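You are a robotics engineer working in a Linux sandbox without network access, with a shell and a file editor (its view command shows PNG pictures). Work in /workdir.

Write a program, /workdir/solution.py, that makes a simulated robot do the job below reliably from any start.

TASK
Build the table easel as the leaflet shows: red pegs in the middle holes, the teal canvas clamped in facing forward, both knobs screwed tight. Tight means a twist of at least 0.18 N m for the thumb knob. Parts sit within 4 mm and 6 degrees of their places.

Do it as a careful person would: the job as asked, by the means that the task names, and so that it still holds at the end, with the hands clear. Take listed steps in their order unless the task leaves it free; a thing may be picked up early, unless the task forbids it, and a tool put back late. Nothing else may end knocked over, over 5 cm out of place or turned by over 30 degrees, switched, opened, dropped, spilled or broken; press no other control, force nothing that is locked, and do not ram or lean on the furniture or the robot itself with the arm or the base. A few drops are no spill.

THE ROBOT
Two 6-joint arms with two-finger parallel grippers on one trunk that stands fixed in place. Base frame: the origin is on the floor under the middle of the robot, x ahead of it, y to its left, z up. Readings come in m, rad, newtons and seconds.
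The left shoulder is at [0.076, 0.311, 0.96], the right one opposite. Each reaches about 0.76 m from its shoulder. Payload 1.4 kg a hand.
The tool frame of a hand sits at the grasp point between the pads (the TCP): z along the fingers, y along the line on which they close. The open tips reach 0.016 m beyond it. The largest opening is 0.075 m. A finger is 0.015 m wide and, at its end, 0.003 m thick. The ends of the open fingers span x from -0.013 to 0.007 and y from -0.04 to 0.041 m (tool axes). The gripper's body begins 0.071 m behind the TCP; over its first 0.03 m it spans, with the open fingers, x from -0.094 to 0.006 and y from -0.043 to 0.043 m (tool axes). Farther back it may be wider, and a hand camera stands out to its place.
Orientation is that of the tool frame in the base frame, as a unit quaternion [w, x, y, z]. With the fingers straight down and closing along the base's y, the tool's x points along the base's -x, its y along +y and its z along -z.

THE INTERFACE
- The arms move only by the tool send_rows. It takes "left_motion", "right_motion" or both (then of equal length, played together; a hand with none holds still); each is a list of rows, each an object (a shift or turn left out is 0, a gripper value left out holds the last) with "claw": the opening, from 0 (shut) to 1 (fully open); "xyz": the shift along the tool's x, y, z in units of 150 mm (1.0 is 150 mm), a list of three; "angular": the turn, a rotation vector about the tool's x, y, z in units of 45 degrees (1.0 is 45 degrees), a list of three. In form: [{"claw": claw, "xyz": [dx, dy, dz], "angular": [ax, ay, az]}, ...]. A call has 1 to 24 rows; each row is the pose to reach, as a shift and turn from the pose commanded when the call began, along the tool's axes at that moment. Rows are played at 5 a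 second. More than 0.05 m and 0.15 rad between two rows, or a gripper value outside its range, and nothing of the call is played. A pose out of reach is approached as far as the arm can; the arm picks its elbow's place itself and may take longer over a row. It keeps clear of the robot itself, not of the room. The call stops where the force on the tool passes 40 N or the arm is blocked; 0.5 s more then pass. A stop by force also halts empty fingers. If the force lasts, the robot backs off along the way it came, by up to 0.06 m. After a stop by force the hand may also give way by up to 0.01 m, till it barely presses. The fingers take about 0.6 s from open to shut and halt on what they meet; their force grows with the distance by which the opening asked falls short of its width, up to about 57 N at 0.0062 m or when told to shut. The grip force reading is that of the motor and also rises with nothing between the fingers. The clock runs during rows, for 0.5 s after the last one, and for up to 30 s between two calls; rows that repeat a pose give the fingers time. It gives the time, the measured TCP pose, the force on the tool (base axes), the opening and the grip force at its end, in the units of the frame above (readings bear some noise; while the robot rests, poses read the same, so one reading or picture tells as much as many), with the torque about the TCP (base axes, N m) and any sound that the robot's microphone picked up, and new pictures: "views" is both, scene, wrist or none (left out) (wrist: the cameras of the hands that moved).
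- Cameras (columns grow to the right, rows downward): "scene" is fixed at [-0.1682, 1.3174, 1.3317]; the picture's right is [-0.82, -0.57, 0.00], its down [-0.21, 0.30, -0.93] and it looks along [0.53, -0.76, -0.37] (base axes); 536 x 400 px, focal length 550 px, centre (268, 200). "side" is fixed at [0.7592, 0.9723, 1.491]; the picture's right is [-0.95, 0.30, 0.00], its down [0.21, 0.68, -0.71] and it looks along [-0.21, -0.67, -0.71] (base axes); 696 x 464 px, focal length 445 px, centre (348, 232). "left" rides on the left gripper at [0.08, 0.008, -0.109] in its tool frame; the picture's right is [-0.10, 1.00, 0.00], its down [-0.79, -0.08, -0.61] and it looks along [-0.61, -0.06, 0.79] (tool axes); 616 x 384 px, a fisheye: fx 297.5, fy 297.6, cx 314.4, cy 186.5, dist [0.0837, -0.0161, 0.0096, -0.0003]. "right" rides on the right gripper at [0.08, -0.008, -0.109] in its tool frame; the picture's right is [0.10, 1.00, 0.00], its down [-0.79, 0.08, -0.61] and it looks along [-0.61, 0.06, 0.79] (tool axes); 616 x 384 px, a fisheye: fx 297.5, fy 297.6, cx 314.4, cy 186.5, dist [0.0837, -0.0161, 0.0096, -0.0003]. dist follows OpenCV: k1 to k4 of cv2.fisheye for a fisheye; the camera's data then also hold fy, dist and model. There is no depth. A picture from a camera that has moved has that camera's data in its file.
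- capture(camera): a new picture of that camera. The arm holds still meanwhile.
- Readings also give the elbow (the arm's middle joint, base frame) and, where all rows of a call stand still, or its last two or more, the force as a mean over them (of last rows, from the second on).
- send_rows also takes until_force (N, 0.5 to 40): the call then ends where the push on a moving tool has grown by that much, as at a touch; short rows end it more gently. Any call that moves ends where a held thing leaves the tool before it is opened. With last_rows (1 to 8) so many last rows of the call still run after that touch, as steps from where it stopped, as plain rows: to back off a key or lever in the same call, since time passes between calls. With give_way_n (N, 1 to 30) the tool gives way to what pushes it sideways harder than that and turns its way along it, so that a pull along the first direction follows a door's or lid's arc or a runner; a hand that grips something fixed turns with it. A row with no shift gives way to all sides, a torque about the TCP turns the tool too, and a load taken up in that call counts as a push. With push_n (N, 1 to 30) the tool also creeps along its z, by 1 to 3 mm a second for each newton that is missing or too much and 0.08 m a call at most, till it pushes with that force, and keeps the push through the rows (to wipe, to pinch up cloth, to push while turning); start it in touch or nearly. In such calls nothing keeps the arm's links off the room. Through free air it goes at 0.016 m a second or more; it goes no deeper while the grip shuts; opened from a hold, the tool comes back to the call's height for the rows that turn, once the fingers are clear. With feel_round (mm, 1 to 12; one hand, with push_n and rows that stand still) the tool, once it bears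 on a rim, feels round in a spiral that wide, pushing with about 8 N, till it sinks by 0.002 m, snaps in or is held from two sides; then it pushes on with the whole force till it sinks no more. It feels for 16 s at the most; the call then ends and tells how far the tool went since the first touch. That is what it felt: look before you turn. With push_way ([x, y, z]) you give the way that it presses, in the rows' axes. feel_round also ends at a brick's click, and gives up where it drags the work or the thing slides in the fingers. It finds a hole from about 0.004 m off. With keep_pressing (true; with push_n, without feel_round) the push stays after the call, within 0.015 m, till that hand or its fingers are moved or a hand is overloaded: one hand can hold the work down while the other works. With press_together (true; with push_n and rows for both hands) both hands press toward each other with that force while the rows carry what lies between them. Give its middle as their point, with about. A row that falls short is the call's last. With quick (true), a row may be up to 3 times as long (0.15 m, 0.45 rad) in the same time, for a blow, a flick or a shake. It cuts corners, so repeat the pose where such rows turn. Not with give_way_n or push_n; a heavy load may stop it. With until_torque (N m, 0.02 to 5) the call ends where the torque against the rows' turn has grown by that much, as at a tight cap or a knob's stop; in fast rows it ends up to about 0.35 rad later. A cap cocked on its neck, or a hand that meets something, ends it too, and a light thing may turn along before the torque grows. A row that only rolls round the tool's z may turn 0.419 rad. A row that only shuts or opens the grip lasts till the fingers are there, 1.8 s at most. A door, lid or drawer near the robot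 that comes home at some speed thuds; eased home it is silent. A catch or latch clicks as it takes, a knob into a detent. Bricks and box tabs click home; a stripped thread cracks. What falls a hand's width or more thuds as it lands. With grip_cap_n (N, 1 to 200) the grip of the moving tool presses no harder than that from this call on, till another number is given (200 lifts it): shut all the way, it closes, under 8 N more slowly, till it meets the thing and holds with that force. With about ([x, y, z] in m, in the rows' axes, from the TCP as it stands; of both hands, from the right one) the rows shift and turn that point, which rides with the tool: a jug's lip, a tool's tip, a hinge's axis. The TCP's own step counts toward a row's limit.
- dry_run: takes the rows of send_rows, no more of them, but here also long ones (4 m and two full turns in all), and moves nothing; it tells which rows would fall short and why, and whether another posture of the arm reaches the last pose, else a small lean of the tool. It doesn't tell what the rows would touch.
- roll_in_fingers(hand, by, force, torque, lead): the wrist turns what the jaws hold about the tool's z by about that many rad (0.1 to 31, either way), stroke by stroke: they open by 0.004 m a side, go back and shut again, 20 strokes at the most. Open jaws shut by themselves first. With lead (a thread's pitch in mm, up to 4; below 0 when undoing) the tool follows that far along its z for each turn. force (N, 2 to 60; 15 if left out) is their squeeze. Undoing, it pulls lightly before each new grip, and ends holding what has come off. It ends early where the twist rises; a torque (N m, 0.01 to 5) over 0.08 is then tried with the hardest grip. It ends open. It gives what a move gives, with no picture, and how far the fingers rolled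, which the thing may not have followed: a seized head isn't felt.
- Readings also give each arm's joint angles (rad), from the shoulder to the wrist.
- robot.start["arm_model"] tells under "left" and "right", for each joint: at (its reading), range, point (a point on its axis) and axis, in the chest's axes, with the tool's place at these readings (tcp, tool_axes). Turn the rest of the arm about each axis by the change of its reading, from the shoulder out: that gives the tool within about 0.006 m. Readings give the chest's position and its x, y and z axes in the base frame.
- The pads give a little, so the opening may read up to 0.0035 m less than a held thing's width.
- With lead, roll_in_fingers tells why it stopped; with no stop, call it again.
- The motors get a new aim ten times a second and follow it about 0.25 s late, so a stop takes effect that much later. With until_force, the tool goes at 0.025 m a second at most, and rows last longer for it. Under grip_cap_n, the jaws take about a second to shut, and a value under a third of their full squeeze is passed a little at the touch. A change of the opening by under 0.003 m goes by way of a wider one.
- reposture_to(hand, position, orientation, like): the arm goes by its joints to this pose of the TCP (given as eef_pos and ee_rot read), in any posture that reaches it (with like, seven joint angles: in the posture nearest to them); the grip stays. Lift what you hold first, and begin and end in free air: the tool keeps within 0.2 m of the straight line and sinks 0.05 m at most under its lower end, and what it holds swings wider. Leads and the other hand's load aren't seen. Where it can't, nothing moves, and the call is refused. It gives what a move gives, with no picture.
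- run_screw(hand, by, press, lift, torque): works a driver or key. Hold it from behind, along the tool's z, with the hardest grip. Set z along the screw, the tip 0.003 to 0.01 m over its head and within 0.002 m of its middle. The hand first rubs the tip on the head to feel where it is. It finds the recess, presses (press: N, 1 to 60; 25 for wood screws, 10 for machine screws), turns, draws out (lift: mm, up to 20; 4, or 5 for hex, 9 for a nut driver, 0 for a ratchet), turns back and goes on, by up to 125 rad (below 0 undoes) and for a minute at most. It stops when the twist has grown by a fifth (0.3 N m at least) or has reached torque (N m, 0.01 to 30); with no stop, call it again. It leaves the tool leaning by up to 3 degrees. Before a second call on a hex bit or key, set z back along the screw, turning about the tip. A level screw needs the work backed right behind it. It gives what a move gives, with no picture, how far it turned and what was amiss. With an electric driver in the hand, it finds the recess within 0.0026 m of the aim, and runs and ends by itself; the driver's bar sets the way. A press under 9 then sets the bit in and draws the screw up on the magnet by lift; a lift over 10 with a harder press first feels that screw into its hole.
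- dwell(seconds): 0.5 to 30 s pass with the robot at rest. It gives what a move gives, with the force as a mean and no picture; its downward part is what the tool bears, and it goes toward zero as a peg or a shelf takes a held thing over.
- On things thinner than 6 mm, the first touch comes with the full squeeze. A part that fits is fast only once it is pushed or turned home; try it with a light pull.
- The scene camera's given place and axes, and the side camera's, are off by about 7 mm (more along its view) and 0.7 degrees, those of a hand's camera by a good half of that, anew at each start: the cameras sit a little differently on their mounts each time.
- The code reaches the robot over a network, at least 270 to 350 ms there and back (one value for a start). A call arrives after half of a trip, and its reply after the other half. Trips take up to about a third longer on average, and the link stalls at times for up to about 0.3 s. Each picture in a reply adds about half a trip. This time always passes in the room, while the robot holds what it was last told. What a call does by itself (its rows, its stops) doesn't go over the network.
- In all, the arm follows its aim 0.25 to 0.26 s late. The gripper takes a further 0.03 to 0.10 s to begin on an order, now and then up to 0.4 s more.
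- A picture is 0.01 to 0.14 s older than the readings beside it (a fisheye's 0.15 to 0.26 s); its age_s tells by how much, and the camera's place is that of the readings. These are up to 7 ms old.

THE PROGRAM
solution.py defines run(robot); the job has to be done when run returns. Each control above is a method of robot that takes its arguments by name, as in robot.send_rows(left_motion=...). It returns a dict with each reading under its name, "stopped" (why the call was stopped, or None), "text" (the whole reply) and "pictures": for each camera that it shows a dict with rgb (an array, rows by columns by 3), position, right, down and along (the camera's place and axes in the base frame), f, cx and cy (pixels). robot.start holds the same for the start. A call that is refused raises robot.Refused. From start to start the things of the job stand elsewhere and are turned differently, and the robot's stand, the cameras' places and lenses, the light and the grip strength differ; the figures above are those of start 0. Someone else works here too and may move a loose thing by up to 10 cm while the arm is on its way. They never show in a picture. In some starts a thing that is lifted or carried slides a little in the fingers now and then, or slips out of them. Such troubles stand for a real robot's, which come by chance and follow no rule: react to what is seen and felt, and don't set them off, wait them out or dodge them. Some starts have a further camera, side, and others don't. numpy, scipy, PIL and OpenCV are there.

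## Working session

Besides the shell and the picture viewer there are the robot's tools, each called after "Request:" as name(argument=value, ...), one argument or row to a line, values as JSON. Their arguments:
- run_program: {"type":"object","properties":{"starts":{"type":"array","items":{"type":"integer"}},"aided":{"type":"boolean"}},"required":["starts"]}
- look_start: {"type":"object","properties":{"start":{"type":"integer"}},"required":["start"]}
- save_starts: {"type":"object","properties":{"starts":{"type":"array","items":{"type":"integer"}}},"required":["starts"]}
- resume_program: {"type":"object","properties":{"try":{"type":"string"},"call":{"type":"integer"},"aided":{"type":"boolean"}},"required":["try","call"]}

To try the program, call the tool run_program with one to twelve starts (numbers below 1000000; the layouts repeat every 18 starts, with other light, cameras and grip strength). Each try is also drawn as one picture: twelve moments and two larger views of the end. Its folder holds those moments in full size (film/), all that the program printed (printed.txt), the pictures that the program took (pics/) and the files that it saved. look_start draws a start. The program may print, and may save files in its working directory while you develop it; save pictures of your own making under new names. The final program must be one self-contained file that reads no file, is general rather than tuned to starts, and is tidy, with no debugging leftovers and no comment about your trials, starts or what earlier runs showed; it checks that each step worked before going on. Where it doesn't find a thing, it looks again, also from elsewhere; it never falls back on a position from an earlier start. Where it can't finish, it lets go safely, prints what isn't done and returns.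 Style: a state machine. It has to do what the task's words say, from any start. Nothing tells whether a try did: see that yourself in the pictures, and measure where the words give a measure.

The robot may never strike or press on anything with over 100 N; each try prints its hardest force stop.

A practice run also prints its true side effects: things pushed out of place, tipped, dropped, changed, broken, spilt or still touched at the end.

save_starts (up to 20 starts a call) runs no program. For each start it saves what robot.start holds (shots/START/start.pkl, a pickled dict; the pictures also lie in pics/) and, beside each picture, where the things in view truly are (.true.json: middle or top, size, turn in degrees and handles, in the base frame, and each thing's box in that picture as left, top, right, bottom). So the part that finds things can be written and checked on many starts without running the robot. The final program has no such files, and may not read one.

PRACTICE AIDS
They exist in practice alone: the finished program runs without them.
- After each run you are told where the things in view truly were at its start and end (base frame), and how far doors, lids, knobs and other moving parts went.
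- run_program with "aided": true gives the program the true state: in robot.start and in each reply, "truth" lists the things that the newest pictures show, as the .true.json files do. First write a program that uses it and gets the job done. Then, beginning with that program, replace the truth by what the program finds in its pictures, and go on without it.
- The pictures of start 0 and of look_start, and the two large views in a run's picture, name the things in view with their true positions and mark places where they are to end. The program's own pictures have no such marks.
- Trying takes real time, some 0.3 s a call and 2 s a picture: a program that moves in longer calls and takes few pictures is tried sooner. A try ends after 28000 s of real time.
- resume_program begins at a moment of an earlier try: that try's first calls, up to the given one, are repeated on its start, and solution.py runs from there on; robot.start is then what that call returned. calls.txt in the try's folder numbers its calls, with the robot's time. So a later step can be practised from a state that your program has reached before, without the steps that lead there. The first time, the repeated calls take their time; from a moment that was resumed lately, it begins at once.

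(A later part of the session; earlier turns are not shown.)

```bash
cd /workdir; cat src/e_belief.py; cat src/g_survey.py
```

```text
from d_vision import *

# ---------------------------------------------------------------- what is believed about arms and parts

# Standard deviations of an arm's unknowns. Its joints truly stand off their readings by an offset,
# a gain, a sag under gravity and a play that changes with every move; its camera and its fingers
# sit a little off their places.
ARM_DOUBT = np.concatenate([
    vec(15, 30, 35, 45, 25, 30), vec(8, 10, 14, 10, 5, 4), vec(0, 2, 4, 12, 15, 12),
    vec(3.5, 2.5, 2.5, 3, 3, 3), vec(3, 3, 5, 12, 12, 12), vec(1, 1, 1, 6, 6, 6)]) * 1e-3
OFFSET, GAIN, SAG, PLAY, MOUNT, TIP = (slice(6 * k, 6 * k + 6) for k in range(6))
USUAL_JOINTS = vec(0, 0.6, 1.7, 0.5, 0, 0)
PLAY_KEPT = vec(0.75, 1, 1, 1, 0.97, 0.97)
MOST_BODIES = 20

PAINT = {"foot": ("wood",), "upright": ("wood",), "ledge": ("wood",), "rail": ("wood",),
         "clamp": ("maroon",), "peg": ("red",), "knob": ("black",), "cup": ("steel",),
         "canvas": ("teal", "white", "wood"), "peg block": ("brown",), "canvas block": ("brown",),
         "leaflet": ("white",)}


def nudge(v):
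    return pose(rotation(v[3:]), v[:3])


def lever(T, pivot):
    """Turns a small motion in the frame T into one of the pivot, along the base's axes."""
    R = T[:3, :3]
    return np.block([[R, np.cross(R.T, pivot - T[:3, 3]).T], [np.zeros((3, 3)), R]])


def fit_floor(camera, shape, T):
    """The covariance of the error that all of a shape's edges in one picture share."""
    ray = apply(T, shape.middle) - camera[:3, 3]
    across = 1e-4 + 8e-4 * norm(ray) + 3e-3 * norm(ray) ** 2
    floor = np.diag(np.repeat([across, 1e-3 + across / shape.radius / 2], 3) ** 2)
    floor[:3, :3] += np.outer(ray, ray) * (across / shape.radius / 2) ** 2
    return floor


def hand_shapes(opening, T):
    return [(jaws(round(opening * 1000)), T), (PALM, T)]


def gravity_torques(hand, q):
    T, places, ways = forward(hand, q, True)
    weights = ((12, places[..., 1:3, :].mean(-2)), (9, places[..., 2:4, :].mean(-2)),
               (5, places[..., 4, :]), (7, T[..., :3, :] @ vec(-0.04, 0, -0.1, 1)))
    torques = np.zeros(np.shape(q))
    for (weight, centre), last in zip(weights, (2, 3, 4, 6)):
        arm = np.cross(centre[..., None, :] - places, -weight * EZ)
        torques[..., :last] += (ways * arm).sum(-1)[..., :last]
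    return torques - vec(0, 6, 3, 0, 0, 0)


class Arm:
    """An arm's readings, its last command and its errors as far as they are known."""

    def __init__(self, hand, first, mount):
        self.hand, self.mount = hand, mount
        self.slots = slice(first, first + len(ARM_DOUBT))
        self.errors = np.zeros(len(ARM_DOUBT))
        self.q, self.opening, self.force = np.zeros(6), FULL_OPENING, np.zeros(3)
        self.table_colour = USUAL_TABLE_COLOUR
        self.command, self.aim, self.lens = np.eye(4), self.q, None
        self.bias, self.rests = np.zeros(6), 0

    def terms(self, q):
        return np.ones(6), q - USUAL_JOINTS, gravity_torques(self.hand, q), np.ones(6)

    def joint_errors(self, q):
        return sum(self.errors[part] * term
                   for part, term in zip((OFFSET, GAIN, SAG, PLAY), self.terms(q)))

    def links(self, q):
        T, places, ways = forward(self.hand, q + self.joint_errors(q), True)
        return T @ nudge(self.errors[TIP]), places, ways

    def tool(self, q=None):
        """Where the tool truly is at these readings."""
        return self.links(self.q if q is None else q)[0]

    def camera_in_tool(self):
        return self.mount @ nudge(self.errors[MOUNT])

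    def solve(self, T):
        """The readings at which the tool is truly at T, and the room that the joints have there."""
        true, bend = inverse(self.hand, T @ inv(nudge(self.errors[TIP])))
        q = true - self.joint_errors(true - self.errors[OFFSET])
        return q, np.minimum(joint_room(q), bend - 0.1)

    def jacobian(self, pivot, with_mount):
        """How a point of the tool (or of the camera) moves with this arm's errors."""
        T, places, ways = self.links(self.q)
        joints = np.vstack([np.cross(ways, pivot - places).T, ways.T])
        return np.hstack([joints * term for term in self.terms(self.q)]
                         + [lever(T @ self.camera_in_tool(), pivot) * with_mount, lever(T, pivot)])

    def gripper(self):
        return hand_shapes(self.opening, self.tool())


class Body:
    """A thing in the room: on the table (no parent), in a hand (an Arm) or on another body."""

    def __init__(self, kind, slots, T):
        self.kind, self.shape, self.slots = kind, SHAPES[kind], slots
        self.parent, self.local, self.built_in = None, T, False

    @property
    def pose(self):
        return frame_of(self.parent) @ self.local

    @property
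    def middle(self):
        return apply(self.pose, self.shape.middle)


def frame_of(parent):
    if parent is None:
        return np.eye(4)
    return parent.tool() if isinstance(parent, Arm) else parent.pose


class Belief:
    """A Kalman filter over both arms' errors and the poses of all bodies."""

    def __init__(self, mounts):
        n = len(ARM_DOUBT)
        self.arms = {hand: Arm(hand, k * n, mounts[hand]) for k, hand in enumerate(HANDS)}
        self.bodies, self.table = [], None
        self.spread = np.zeros((2 * n + 6 * MOST_BODIES,) * 2)
        self.random = np.random.default_rng(0)
        for arm in self.arms.values():
            self.reset(arm.slots, np.diag(ARM_DOUBT ** 2))

    def reset(self, slots, spread):
        self.spread[slots, :] = self.spread[:, slots] = 0
        self.spread[slots, slots] = spread

    def all(self, kind):
        return [body for body in self.bodies if body.kind == kind]

    def held(self, arm):
        return next((body for body in self.bodies if body.parent is arm), None)

    def add(self, kind, T, doubt):
        taken = [body.slots.start for body in self.bodies]
        first = next(k for k in range(2 * len(ARM_DOUBT), len(self.spread), 6) if k not in taken)
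        self.bodies.append(Body(kind, slice(first, first + 6), T))
        self.put(self.bodies[-1], None, T, doubt)
        return self.bodies[-1]

    def put(self, body, parent, T, doubt):
        """Start anew with the body at T, carried by the parent. See loosen for the doubt."""
        body.parent, body.local = parent, inv(frame_of(parent)) @ T
        self.reset(body.slots, 0)
        self.loosen(body, doubt)

    def loosen(self, body, doubt, axes=None):
        """Add doubt about a body's pose: three shifts and three turns about a frame's axes
        (the base's axes at the body's middle, unless a frame is given)."""
        axes = shift(*body.middle) if axes is None else axes
        A = np.linalg.solve(lever(body.pose, body.middle), lever(axes, body.middle))
        A[5] *= body.kind not in ROUND
        self.spread[body.slots, body.slots] += A @ np.diag(np.square(doubt)) @ A.T

    def arm_moved(self, arm, q):
        way = np.abs(q - arm.q).max()
        arm.q = q
        if way > 0.002:
            kept = PLAY_KEPT * np.exp(-way / 0.6)
            play = slice(arm.slots.start + PLAY.start, arm.slots.start + PLAY.stop)
            arm.errors[PLAY] *= kept
            self.spread[play, :] *= kept[:, None]
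            self.spread[:, play] *= kept
            self.spread[play, play] += np.diag((1 - kept ** 2) * ARM_DOUBT[PLAY] ** 2)

    def jacobian(self, thing, pivot, with_mount=False):
        """How a point that rides with a body or an arm moves with all the unknowns."""
        J = np.zeros((6, len(self.spread)))
        while isinstance(thing, Body):
            J[:, thing.slots] = lever(thing.pose, pivot)
            thing = thing.parent
        if thing is not None:
            J[:, thing.slots] = thing.jacobian(pivot, with_mount)
        return J

    def doubt_between(self, a, b, point):
        """The covariance of how a stands to b, at this point."""
        J = self.jacobian(a, point) - self.jacobian(b, point)
        return J @ self.spread @ J.T

    def camera(self, view):
        arm = self.arms[view.hand]
        self.arm_moved(arm, view.q)
        return arm.tool() @ arm.camera_in_tool()

    def scenery(self, without=None):
        """Everything that may stand in a camera's way, as (shape, pose)."""
        return ([(body.shape, body.pose) for body in self.bodies if body is not without]
                + [part for arm in self.arms.values() for part in arm.gripper()])

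    def fit(self, view, body):
        camera = self.camera(view)
        J = self.jacobian(body, body.middle) - self.jacobian(self.arms[view.hand], body.middle, True)
        alike = [(other.shape, other.pose) for other in self.bodies
                 if other is not body and set(PAINT[other.kind]) & set(PAINT[body.kind])]
        floor = fit_floor(camera, body.shape, body.pose)
        fit = Fit(view, camera, body.shape, body.pose, PAINT[body.kind],
                  J @ self.spread @ J.T + floor, self.scenery(body), alike, self.random)
        fit.jacobian, fit.floor = J, floor
        return fit

    def learn(self, fit):
        link = self.spread @ fit.jacobian.T
        spread = fit.jacobian @ link + fit.floor
        change = link @ np.linalg.solve(spread, fit.motion)
        self.spread -= link @ np.linalg.solve(np.eye(6) + fit.precision @ spread, fit.precision) @ link.T
        self.spread = (self.spread + self.spread.T) / 2
        for arm in self.arms.values():
            arm.errors += change[arm.slots]
        for body in self.bodies:
            body.local = body.local @ nudge(change[body.slots])

    def observe(self, view, bodies):
        """Fit these bodies to the picture in turn and learn from the good fits."""
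        fits = {}
        for body in bodies:
            fit = self.fit(view, body)
            if fit.quality < 0.75 and fit.lines > 12:
                before = self.spread.copy()
                self.unsettle(body)
                wider = self.fit(view, body)
                if wider.quality > max(GOOD_FIT, fit.quality + 0.15):
                    fit = wider
                else:
                    self.spread = before
            if fit.good:
                self.learn(fit)
            fits[body] = fit
        return fits

    def unsettle(self, body):
        """Allow for the body having been pushed, or having slid in the fingers."""
        if body.parent is None:
            self.loosen(body, (0.006, 0.006, 0, 0, 0, 0.06))
        elif isinstance(body.parent, Arm):
            self.loosen(body, (0.004, 0.0005, 0.004, 0.02, 0.12, 0.02), body.parent.tool())
        else:
            self.loosen(body, (0.002, 0.002, 0.008, 0.04, 0.03, 0.01), body.pose)

    def seat_camera(self, view):
        """Learn from the open fingers' outlines how the camera sits on the hand."""
        arm = self.arms[view.hand]
        shape = jaws(round(arm.opening * 1000))
        camera, T = self.camera(view), arm.tool()
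        pivot = apply(T, shape.middle)
        J = self.jacobian(arm, pivot) - self.jacobian(arm, pivot, True)
        floor = fit_floor(camera, shape, T)
        fit = Fit(view, camera, shape, T, ("black", "steel"), J @ self.spread @ J.T + floor,
                  [(PALM, T @ shift(0, 0, 0.008))], [], self.random)
        fit.jacobian, fit.floor = J, floor
        if fit.quality > 0.5:
            self.learn(fit)
        return fit
from f_motion import *

# ---------------------------------------------------------------- looking

# Joint angles, in degrees, from which the hands' cameras see the whole table between them.
SURVEY = {
    "left": ((-26, 5, 92, 81, 1, 26), (-32, 40, 49, 80, 12, 22), (-17, 35, 61, 72, 6, -39),
             (15, 19, 91, 70, -10, 40), (22, 20, 76, 63, 11, -31), (38, 10, 88, 81, -7, -39)),
    "right": ((41, 21, 74, 78, 9, -31), (37, 42, 46, 80, -13, -32), (21, 24, 84, 66, 8, -72),
              (3, 33, 65, 62, -5, 46), (12, 19, 77, 73, -20, -2), (6, -5, 102, 81, 0, 4)),
}
PARKED = vec(1.0, -0.05, 1.45, 1.2, 0, 0)


def parked(arm):
    return PARKED * vec(SIDE[arm.hand], 1, 1, 1, 1, 1)


def table_outline(belief, views):
    """The table's top as a flat solid, from where the pictures show its colour."""
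    x, y = np.meshgrid(np.arange(0.1, 1.1, 0.005), np.arange(-0.8, 1.1, 0.005), indexing="ij")
    cells = np.dstack([x, y, np.full(x.shape, TABLE_Z)])
    green = np.zeros(x.shape, bool)
    for view in views:
        seen = apply(inv(belief.camera(view)), cells)
        pixels = view.project(seen)
        green |= (view.inside(pixels) & (np.linalg.norm(seen, axis=2) < 0.6)
                  & (sample(view.likeness(("table",)), pixels) > 0.6))
    labels, _ = ndimage.label(ndimage.binary_opening(green, iterations=2))
    top = cells[labels == 1 + np.argmax(np.bincount(labels.ravel())[1:])]
    top = top[ConvexHull(top[:, :2]).vertices]
    return Solid(np.vstack([top - EZ, top + EZ]))


def vantages(arm, point, room, distances, random, count=1500):
    """Clear postures from which the arm's camera looks at the point past its own fingers."""
    out = point - arm_base(arm.hand)
    R = (axis_turns(2, np.arctan2(out[1], out[0]) + random.uniform(-0.5, 0.5, count))
         @ axis_turns(1, -random.uniform(-0.1, 1.6, count))
         @ axis_turns(0, random.uniform(-0.9, 0.9, count))
         @ axis_turns(2, random.uniform(-1.8, 1.8, count)) @ TOOL_DOWN)
    rays = np.column_stack([random.uniform(-0.4, 0.4, count), random.uniform(-0.42, -0.18, count),
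                            np.ones(count)])
    rays *= (random.uniform(*distances, count) / np.linalg.norm(rays, axis=1))[:, None]
    poses = np.tile(np.eye(4), (count, 1, 1))
    poses[:, :3, :3] = R
    poses[:, :3, 3] = point - np.einsum("nij,nj->ni", R, apply(arm.camera_in_tool(), rays))
    Q, spare = arm.solve(poses)
    Q = Q[spare > 0.08][:150]
    return Q[room.gaps(Q) > TRAVEL_GAP] if len(Q) else Q


def best_vantages(belief, arm, other, points, bodies, room):
    """Postures for a look, first those whose picture would tell most about how the two bodies
    stand to each other at these points."""
    pivot = np.mean(points, axis=0)
    J = np.vstack([belief.jacobian(body, pivot) for body in bodies])
    prior = np.diag(np.tile(vec(4e-4, 4e-4, 4e-4, 4e-3, 4e-3, 4e-3) ** 2, 3))
    prior[:12, :12] += J @ belief.spread @ J.T
    prior[12:, 12:] *= 50
    between = np.vstack([lever(shift(*pivot), point)[:3] for point in points])
    between = np.hstack([between, -between, 0 * between])
    scored = []
    for q in vantages(arm, pivot, room, (0.11, 0.32), belief.random)[:30]:
        T = arm.tool(q)
        precision = np.linalg.inv(prior)
        for k, body in enumerate(bodies):
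            others = ([(b.shape, b.pose) for b in belief.bodies if b is not body]
                      + hand_shapes(arm.opening, T) + other.gripper())
            outline = Outline(arm.lens, T @ arm.camera_in_tool(), body.shape, body.pose, pivot, others, [])
            A = np.zeros((len(outline.pixels), 18))
            A[:, 6 * k:6 * k + 6], A[:, 12:] = outline.jacobian, -outline.jacobian
            precision += A.T @ (A * outline.weight[:, None] * 0.3)
        scored.append((np.sqrt(np.trace(between @ np.linalg.inv(precision) @ between.T) / len(points))
                       + 1e-4 * joint_way(q, arm.q), q))
    return [q for _, q in sorted(scored, key=lambda pair: pair[0])]
```

```bash
cd /workdir; cat src/f_motion.py src/i_stand.py
```

```text
from e_belief import *

# ---------------------------------------------------------------- keeping clear

FAR = 0.03
TRAVEL_GAP = 0.018
LINK_RADIUS = 0.042


class Trouble(Exception):
    """A step did not work; the text says what was seen or felt."""


def link_balls(places):
    """Centres of balls that cover an arm from its shoulder to its wrist."""
    shares = np.linspace(0, 1, 6)[:, None]
    return np.concatenate([places[..., k, None, :] * (1 - shares) + places[..., k + 1, None, :] * shares
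                           for k in (1, 2)] + [places[..., 4:5, :]], -2)


def lowest(shape, poses):
    """How far the shape keeps above the table at each pose."""
    return (poses[:, 2, :3] @ shape.corners.T).min(1) + poses[:, 2, 3] - TABLE_Z


def hand_gaps(poses, opening, obstacles, on_table=False):
    """The least gap, up to FAR, of a hand at each of these poses. With on_table, the fingertips
    may come down to the table."""
    fingers = jaws(round(opening * 1000))
    gaps = [lowest(PALM, poses), lowest(CAMERA, poses), np.full(len(poses), FAR)]
    tips = lowest(fingers, poses)
    gaps.append(np.where(tips > -0.0015, FAR, tips) if on_table else tips)
    gaps += [shape_gap(shape, poses, still, T, FAR)
             for shape in (fingers, PALM, CAMERA) for still, T in obstacles]
    return np.min(gaps, axis=0)


class Room:
    """What an arm has to keep clear of, with its opening and its load as (shape, pose in the
    tool). The load may come near the obstacles that are listed as mates."""

    def __init__(self, arm, opening, obstacles, load=None, mates=(), other=None):
        self.arm, self.opening, self.load = arm, opening, load
        self.obstacles, self.mates, self.other = list(obstacles), list(mates), other

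    def gaps(self, Q, on_table=False):
        """The least gap, up to FAR, at each of these joint readings. With on_table, the
        fingertips and the load may come down to the table."""
        poses, places, _ = self.arm.links(np.atleast_2d(Q))
        balls, trunk = link_balls(places), [(TRUNK, np.eye(4))]
        gaps = [hand_gaps(poses, self.opening, self.obstacles + self.mates + trunk, on_table)]
        moving = [(shape, poses) for shape in (jaws(round(self.opening * 1000)), PALM, CAMERA)]
        if self.load:
            shape, where = self.load[0], poses @ self.load[1]
            moving.append((shape, where))
            gaps += [shape_gap(shape, where, still, T, FAR) for still, T in self.obstacles + trunk]
            gaps += [] if on_table else [lowest(shape, where)]
        for still, T in self.obstacles + self.mates:
            gaps.append(still.gap(apply(inv(T), balls), FAR + LINK_RADIUS).min(1) - LINK_RADIUS)
        if self.other:
            gaps += self.gaps_to_other_arm(moving, balls)
        return np.min(gaps, axis=0)

    def gaps_to_other_arm(self, moving, balls):
        extra = 0.012
        T, places, _ = self.other.links(self.other.q)
        theirs, reach = link_balls(places), FAR + LINK_RADIUS + extra
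        gaps = [np.linalg.norm(balls[:, :, None] - theirs, axis=3).min((1, 2)) - 2 * LINK_RADIUS]
        for shape, where in moving:
            local = (theirs - where[:, None, :3, 3]) @ where[:, :3, :3]
            gaps.append(shape.gap(local, reach).min(1) - LINK_RADIUS)
        for still in (jaws(round(self.other.opening * 1000)), PALM, CAMERA):
            gaps.append(still.gap(apply(inv(T), balls), reach).min(1) - LINK_RADIUS)
            gaps += [shape_gap(shape, where, still, T, FAR + extra) for shape, where in moving]
        return [gap - extra for gap in gaps]

    def route(self, start, goal, random):
        """Waypoints of a clear way between two postures, or None."""
        ends = np.minimum(self.gaps([start, goal]) - 0.002, TRAVEL_GAP)

        def clear(a, b):
            n = 2 + int(joint_way(a, b) / 0.012)
            Q = np.linspace(a, b, n)
            for part in (Q[n // 2 % 6::6], Q):
                needed = np.minimum(np.minimum(ends[0] + 0.25 * joint_way(part, start),
                                               ends[1] + 0.25 * joint_way(part, goal)), TRAVEL_GAP)
                if len(part) and (self.gaps(part) < needed).any():
                    return False
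            return True

        if clear(start, goal):
            return [start, goal]
        trees = [[start]], [[goal]]
        for attempt in range(160):
            mine, theirs = trees[attempt % 2], trees[1 - attempt % 2]
            via = self.waypoint(mine[0][0], theirs[0][0], attempt, random)
            if joint_room(via) < 0.03 or self.gaps(via)[0] < TRAVEL_GAP:
                continue
            way = min(mine, key=lambda w: joint_way(w[-1], via))
            if not clear(way[-1], via):
                continue
            mine.append(way + [via])
            for rest in sorted(theirs, key=lambda w: joint_way(w[-1], via))[:3]:
                if clear(via, rest[-1]):
                    way = mine[-1] + rest[::-1]
                    way, k = way[::-1] if attempt % 2 else way, 1
                    while k < len(way) - 1:
                        k += 0 if clear(way[k - 1], way[k + 1]) and way.pop(k) is not None else 1
                    return way
        return None

    def waypoint(self, near, far, attempt, random):
        """A posture worth trying on the way: raised, drawn in, and more random as attempts fail."""
        q = near + random.uniform(0, 0.6) ** 2 * (far - near)
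        q = q + random.normal(0, 0.02 + 0.004 * attempt, 6)
        T = forward(self.arm.hand, q)
        inward = unit((arm_base(self.arm.hand) - T[:3, 3]) * vec(1, 1, 0))
        T = moved(T, random.uniform(0, 0.16) * EZ + random.uniform(0, 0.12) ** 1.2 * inward)
        return np.clip(inverse(self.arm.hand, T)[0], JOINT_LOW + 0.05, JOINT_HIGH - 0.05)


def joint_way(a, b):
    """About how far the hand's farthest point travels between two postures."""
    return np.linalg.norm((a - b) * vec(0.55, 0.5, 0.4, 0.28, 0.22, 0.14), axis=-1)


# ---------------------------------------------------------------- moving the arms

# How far a joint's command has to lead before friction lets the joint follow.
STICTION = vec(4, 17, 13, 13, 10, 7) * 1e-3
SHAKE = STICTION * vec(1, 1, -1, 1, 1, 1)
STIFFNESS = vec(80, 80, 80, 10, 10, 10)
DROOP = vec(0, 1.5, 3.3, -1, 0, 0) * 1e-3
WEIGHT = {"upright": 0.4, "ledge": 1.1, "canvas": 0.6, "clamp": 0.5, "rail": 0.2}


def tool_reading(reply, hand):
    w, x, y, z = reply[hand + "_ee_rot"]
    return pose(Rotation.from_quat([x, y, z, w]).as_matrix(), reply[hand + "_eef_pos"])


def give(arm, Q, force, point):
    """By how much the commands must lead the joints for a point of the tool to exert this force."""
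    T, places, ways = arm.links(Q)
    levers = (T[..., :3, :] @ np.r_[point, 1])[..., None, :] - places
    return (ways * np.cross(levers, force)).sum(-1) / STIFFNESS


def shaken(Q, strength):
    """These postures with a small shake added, which keeps the joints from sticking."""
    return Q + (strength * (-1) ** np.arange(len(Q)))[:, None] * SHAKE


class Driver:
    """Moves the arms and takes pictures, and keeps the belief's readings up to date."""

    def __init__(self, robot):
        self.robot, start = robot, robot.start
        self.belief = Belief({hand: inv(tool_reading(start, hand)) @ camera_pose(start["pictures"][hand])
                              for hand in HANDS})
        self.arms = self.belief.arms
        self.read(start)
        for hand, arm in self.arms.items():
            arm.command, arm.lens = tool_reading(start, hand), Lens(start["pictures"][hand])
            arm.aim = arm.q

    def other(self, arm):
        return next(a for a in self.arms.values() if a is not arm)

    def read(self, reply):
        for hand, arm in self.arms.items():
            self.belief.arm_moved(arm, inverse(hand, tool_reading(reply, hand))[0])
            arm.opening = reply[hand + "_opening"]
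            arm.force = np.array(reply[hand + "_contact_force"], float)
        return reply

    def picture(self, arm):
        shot = self.robot.capture(camera=arm.hand)["pictures"][arm.hand]
        view = View(arm.hand, shot, arm.mount, arm.table_colour)
        arm.table_colour = view.table_colour
        return view

    def room(self, arm, mates=(), without=(), opening=None):
        """The arm's surroundings as they are believed to be now."""
        held = self.belief.held(arm)
        rest = [b for b in self.belief.bodies if b is not held and b not in without]
        return Room(arm, arm.opening if opening is None else opening,
                    [(b.shape, b.pose) for b in rest if b not in mates],
                    held and (held.shape, held.local),
                    [(b.shape, b.pose) for b in rest if b in mates], self.other(arm))

    def send(self, arm, poses, opening=None, **options):
        """Command these poses, one per row."""
        for first in range(0, len(poses), 24):
            rows = []
            for T in poses[first:first + 24]:
                step = inv(arm.command) @ T
                rows.append({"xyz": (step[:3, 3] / 0.15).tolist(),
                             "angular": (rotvec(step) / (np.pi / 4)).tolist()})
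                if opening is not None:
                    rows[-1]["claw"] = float(np.clip(opening / FULL_OPENING, 0, 1))
            reply = self.read(self.robot.send_rows(**{arm.hand + "_motion": rows}, **options))
            arm.command = T
            held = self.belief.held(arm)
            if reply["stopped"]:
                self.resume(arm, reply)
            if held and opening is None and arm.opening < 0.004:
                raise Trouble(f"the jaws are empty: the {held.kind} has slipped out")
            if reply["stopped"]:
                raise Trouble(f"the {arm.hand} arm was stopped: {reply['stopped']}")
        return reply

    def resume(self, arm, reply):
        """After a call that ended where it liked, command the pose at which the tool rests."""
        arm.command, arm.aim = tool_reading(reply, arm.hand), arm.q
        try:
            self.read(self.robot.reposture_to(hand=arm.hand, position=list(reply[arm.hand + "_eef_pos"]),
                                              orientation=list(reply[arm.hand + "_ee_rot"])))
        except self.robot.Refused:
            pass

    def play(self, arm, Q, **options):
        """Command these joint readings, one per row; steps that are too long are divided."""
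        Q, held = np.array(Q) + arm.bias - DROOP, self.belief.held(arm)
        if held:
            Q += give(arm, Q, WEIGHT.get(held.kind, 0.0) * EZ, apply(held.local, held.shape.middle))
        Q = np.clip(Q, JOINT_LOW - 0.02, JOINT_HIGH + 0.02)
        poses, last = [], arm.command
        for T in forward(arm.hand, Q):
            distance, angle = apart(last, T)
            n = 1 + int(max(distance / 0.048, angle / 0.145))
            poses += [blend(last, T, (k + 1) / n) for k in range(n)]
            last = T
        return self.send(arm, poses, **options)

    def paced(self, arm, way, speed):
        """Postures along these waypoints, one per row, at up to this speed and gently at the ends."""
        Q = np.vstack([np.linspace(a, b, 2 + int(joint_way(a, b) / 0.004)) for a, b in zip(way, way[1:])])
        T = forward(arm.hand, Q)
        cosines = (np.einsum("nij,nij->n", T[1:, :3, :3], T[:-1, :3, :3]) - 1) / 2
        rows = np.maximum(np.linalg.norm(np.diff(T[:, :3, 3], axis=0), axis=1) / (0.2 * speed),
                          np.arccos(np.clip(cosines, -1, 1)) / min(0.13, speed))
        rows = np.r_[0, np.cumsum(rows + 1e-9)]
        n = int(rows[-1] + 2.5)
        steps = np.minimum(np.minimum(np.arange(1, n + 1), np.arange(n, 0, -1)) / 2.5, 1)
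        at = np.cumsum(steps) / steps.sum() * rows[-1]
        return np.column_stack([np.interp(at, rows, joint) for joint in Q.T])

    def follow(self, arm, way, speed, **options):
        """Go along the waypoints, leading each joint by its friction."""
        Q = self.paced(arm, way, speed)
        lead, leads = np.zeros(6), []
        for step in np.diff(np.vstack([way[0], Q]), axis=0):
            lead = np.clip(lead + 4 * step, -0.7 * STICTION, 0.7 * STICTION)
            leads.append(lead)
        arm.aim = way[-1]
        return self.play(arm, np.vstack([Q + leads, Q[-1] + lead]), **options)

    def travel(self, arm, goal, speed=0.2, opening=None, mates=()):
        """Go to a posture along a clear way."""
        widest = None if opening is None else max(opening, arm.opening)
        way = self.room(arm, mates, opening=widest).route(arm.q, goal, self.belief.random)
        if way is None:
            raise Trouble(f"no clear way for the {arm.hand} arm")
        arm.bias, arm.rests = np.zeros(6), 0
        self.follow(arm, way, speed, opening=opening)

    def straight(self, arm, start, goal, count=None):
        """Postures that take the tool along a straight line."""
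        count = count or 2 + int(apart(start, goal)[0] / 0.01)
        return arm.solve(np.array([blend(start, goal, s) for s in np.linspace(0, 1, count)]))[0]

    def line(self, arm, goal, speed=0.06, **options):
        return self.follow(arm, self.straight(arm, arm.tool(), goal), speed, **options)

    def glide(self, arm, goal, step=0.002, shake=1.3, push=None, **options):
        """Go straight to the goal in small, shaken steps, so that friction leaves little of a
        miss. push is a force and the point of the tool that is to exert it."""
        start = arm.tool(arm.aim)
        distance, angle = apart(start, goal)
        Q = self.straight(arm, start, goal, 2 + int(max(distance / step, angle / 0.02)))[1:]
        arm.aim, tail = Q[-1], shake * vec(1, 1, 0.9, 0.75, 0.55, 0)
        Q = shaken(np.vstack([Q, np.tile(Q[-1], (6, 1))]), np.r_[np.full(len(Q), shake), tail])
        return self.play(arm, Q + (give(arm, Q, *push) if push else 0), **options)

    def hover(self, arm, goal, step=0.004):
        """Glide to a goal in free air, and make up from then on for the sag that shows there."""
        self.glide(arm, goal, step)
        arm.rests = min(arm.rests + 1, 4)
        arm.bias = arm.bias + (arm.aim - arm.q) / (arm.rests + 0.7)

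    def relax(self, arm):
        """Stop pressing on whatever the tool touches."""
        arm.aim = arm.q
        self.play(arm, [arm.q, arm.q])

    def jaws_to(self, arm, opening, **options):
        return self.send(arm, [arm.command] * 2, opening, **options)
from h_plans import *

# ---------------------------------------------------------------- where the easel should stand

CELL = 0.0025
STAND_STEP, STAND_TURN = 0.015, rad(10)
FIXED = ("peg block", "canvas block", "canvas", "leaflet")


def clearance_map(bodies):
    """Over a grid on the table, the distance to the nearest of these bodies."""
    free = np.ones((480, 800), np.uint8)
    for body in bodies:
        for solid in body.shape.solids:
            cells = (apply(body.pose, solid.corners)[:, 1::-1] + vec(0.9, 0)) / CELL
            cv2.fillConvexPoly(free, cv2.convexHull(np.round(cells).astype(np.int32)), 0)
    return cv2.distanceTransform(free, cv2.DIST_L2, 5) * CELL


def clearance_at(grid, x, y):
    return grid[np.clip(np.round(x / CELL).astype(int), 0, len(grid) - 1),
                np.clip(np.round((y + 0.9) / CELL).astype(int), 0, grid.shape[1] - 1)]


class Reach:
    """How well the arms reach a place of the easel, wherever the easel stands."""
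    RADII, YAWS = np.arange(0.24, 0.80, 0.02), np.arange(37) * STAND_TURN

    def __init__(self, arms, tools):
        self.tables = {}
        for arm in arms:
            x, y, _ = arm_base(arm.hand)
            feet = np.array([flat(x + r, y, TABLE_Z, yaw) for r in self.RADII for yaw in self.YAWS])
            worth = fitting_worth(arm, tools[arm], feet) if tools[arm] else np.full(len(feet), -1.0)
            self.tables[arm.hand] = np.maximum(worth, -0.2).reshape(len(self.RADII), -1)

    def at(self, x, y, yaw):
        worth = []
        for hand, table in self.tables.items():
            dx, dy = x - arm_base(hand)[0], y - arm_base(hand)[1]
            index = [(np.hypot(dx, dy) - self.RADII[0]) / 0.02,
                     (yaw - np.arctan2(dy, dx)) % (2 * np.pi) / STAND_TURN]
            worth.append(ndimage.map_coordinates(table, index, order=1, cval=-0.2))
        return np.max(worth, axis=0)


class Stands:
    """A lattice of poses of the easel on the table, with the cheapest way to slide it to each."""

    def __init__(self, belief, foot):
        (x, y), yaw = foot.pose[:2, 3], yaw_of(foot.pose)
        axes = [at + STAND_STEP * np.arange(min(round((low - at) / STAND_STEP), 0),
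                                            max(round((high - at) / STAND_STEP), 0) + 1)
                for at, low, high in ((x, 0.30, 0.62), (y, -0.1, 0.55))]
        self.x, self.y, self.yaw = np.meshgrid(*axes, yaw + np.arange(36) * STAND_TURN, indexing="ij")
        self.start = np.argmin(np.hypot(self.x - x, self.y - y) + np.abs(self.yaw - yaw))
        easel = [b for b in belief.bodies if b is foot or b.parent is foot]
        points = np.vstack([apply(inv(foot.pose) @ b.pose, b.shape.probes) for b in easel])[:, :2]
        self.points = points[np.unique(np.round(points / 0.012), axis=0, return_index=True)[1]]
        self.others = [b for b in belief.bodies if b not in easel and b.parent is None]
        fixed, loose = (self.clearance([b for b in self.others if (b.kind in FIXED) == which],
                                       self.x, self.y, self.yaw) for which in (True, False))
        ends = self.placed(oblong(0.226, 0.205, 0)[:, :2], self.x, self.y, self.yaw)
        self.overhang = belief.table.depth(np.stack([*ends, np.full(ends[0].shape, TABLE_Z)], -1)).max(-1)
        self.room = np.minimum(fixed, loose)
        toll = (1 + 6 * np.clip(1 - self.room / 0.025, 0, 1) ** 2 + 40 * (loose < 0.005)
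                + 60 * np.maximum(self.overhang, 0))
        allowed = ((fixed > min(0.008, fixed.flat[self.start] - 0.003))
                   & (self.overhang < max(0.04, self.overhang.flat[self.start] + 0.005)))
        self.cost, self.before = dijkstra(self.graph(toll, allowed), indices=self.start,
                                          return_predecessors=True)

    @staticmethod
    def placed(points, x, y, yaw):
        cos, sin = np.cos(yaw)[..., None], np.sin(yaw)[..., None]
        return (x[..., None] + cos * points[:, 0] - sin * points[:, 1],
                y[..., None] + sin * points[:, 0] + cos * points[:, 1])

    def clearance(self, bodies, x, y, yaw):
        grid = clearance_map(bodies)
        return np.array([clearance_at(grid, *self.placed(self.points, *row)).min(-1)
                         for row in zip(x, y, yaw)])

    def graph(self, toll, allowed):
        index = np.arange(toll.size).reshape(toll.shape)
        edges = []
        for step in itertools.product((-1, 0, 1), repeat=3):
            a, b = index.ravel(), np.roll(index, step, (0, 1, 2)).ravel()
            length = np.hypot(np.hypot(self.x.flat[a] - self.x.flat[b], self.y.flat[a] - self.y.flat[b]),
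                              0.12 * STAND_TURN * step[2])
            use = allowed.flat[a] & allowed.flat[b] & (length < 0.05) & (a != b)
            edges.append((a[use], b[use], (length * (toll.flat[a] + toll.flat[b]) / 2)[use]))
        a, b, cost = map(np.concatenate, zip(*edges))
        return sparse.csr_matrix((cost, (a, b)), (toll.size,) * 2)

    def best(self, reaches, shunned):
        """The way to the stand that suits the longest run of the places to come; the first of
        them it has to suit. Stands near the shunned poses are left out."""
        x, y, yaw = self.x.ravel(), self.y.ravel(), self.yaw.ravel()
        worth = np.array([reach.at(x, y, yaw) for reach in reaches])
        run = np.cumprod(np.clip(worth / 0.55, 0, 1), axis=0)
        merit = (3 * run[0] + 0.6 * (run * worth).sum(0) - 0.5 * self.cost - 1.2 * np.abs(y - 0.15)
                 - 50 * np.maximum(self.overhang.ravel() + 0.005, 0)
                 - 40 * np.maximum(0.02 - self.room.ravel(), 0))
        merit[(worth[0] < 0.3) | (self.overhang.ravel() > 0.02)] = -np.inf
        for T in shunned:
            merit[(np.hypot(x - T[0, 3], y - T[1, 3]) < 0.03) & (np.abs(wrap(yaw - yaw_of(T))) < 0.2)] = -np.inf
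        nodes = [int(np.argmax(merit))]
        if not np.isfinite(merit[nodes[0]]):
            raise Trouble("there is no stand for the easel that the arms can work at")
        while nodes[0] != self.start:
            nodes.insert(0, self.before[nodes[0]])
        way = np.column_stack([x[nodes], y[nodes], np.unwrap(yaw[nodes])])
        way[1:-1] = (way[:-2] + 2 * way[1:-1] + way[2:]) / 4
        return way

    def in_the_way(self, way):
        """The loose parts that the easel would run into."""
        return [body for body in self.others if body.kind not in FIXED
                and self.clearance([body], *way[1:, None].transpose(2, 0, 1)).min() < 0.004]


def sliding_hold(planner, foot, path):
    """The hold on the foot that takes it farthest along the path, and how many poses that is."""
    rest = [(b.shape, b.pose) for b in planner.belief.bodies if b is not foot and b.parent is not foot]
    found = []
    for hold in planner.picks(foot, foot.pose):
        Q, spare = hold.arm.solve(np.array(path) @ hold.T)
        good = (spare > 0.07) & (Room(hold.arm, hold.opening(0.007), rest).gaps(Q, True) > 0.008)
        count = int(np.cumprod(good[1:]).sum()) + 1
        if count > 1:
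            found.append((count * (1 + (count == len(path))) + 4 * hold.worth, hold, count))
    if not found:
        raise Trouble("no arm can slide the easel from where it stands")
    return max(found, key=lambda item: item[0])[1:]
```

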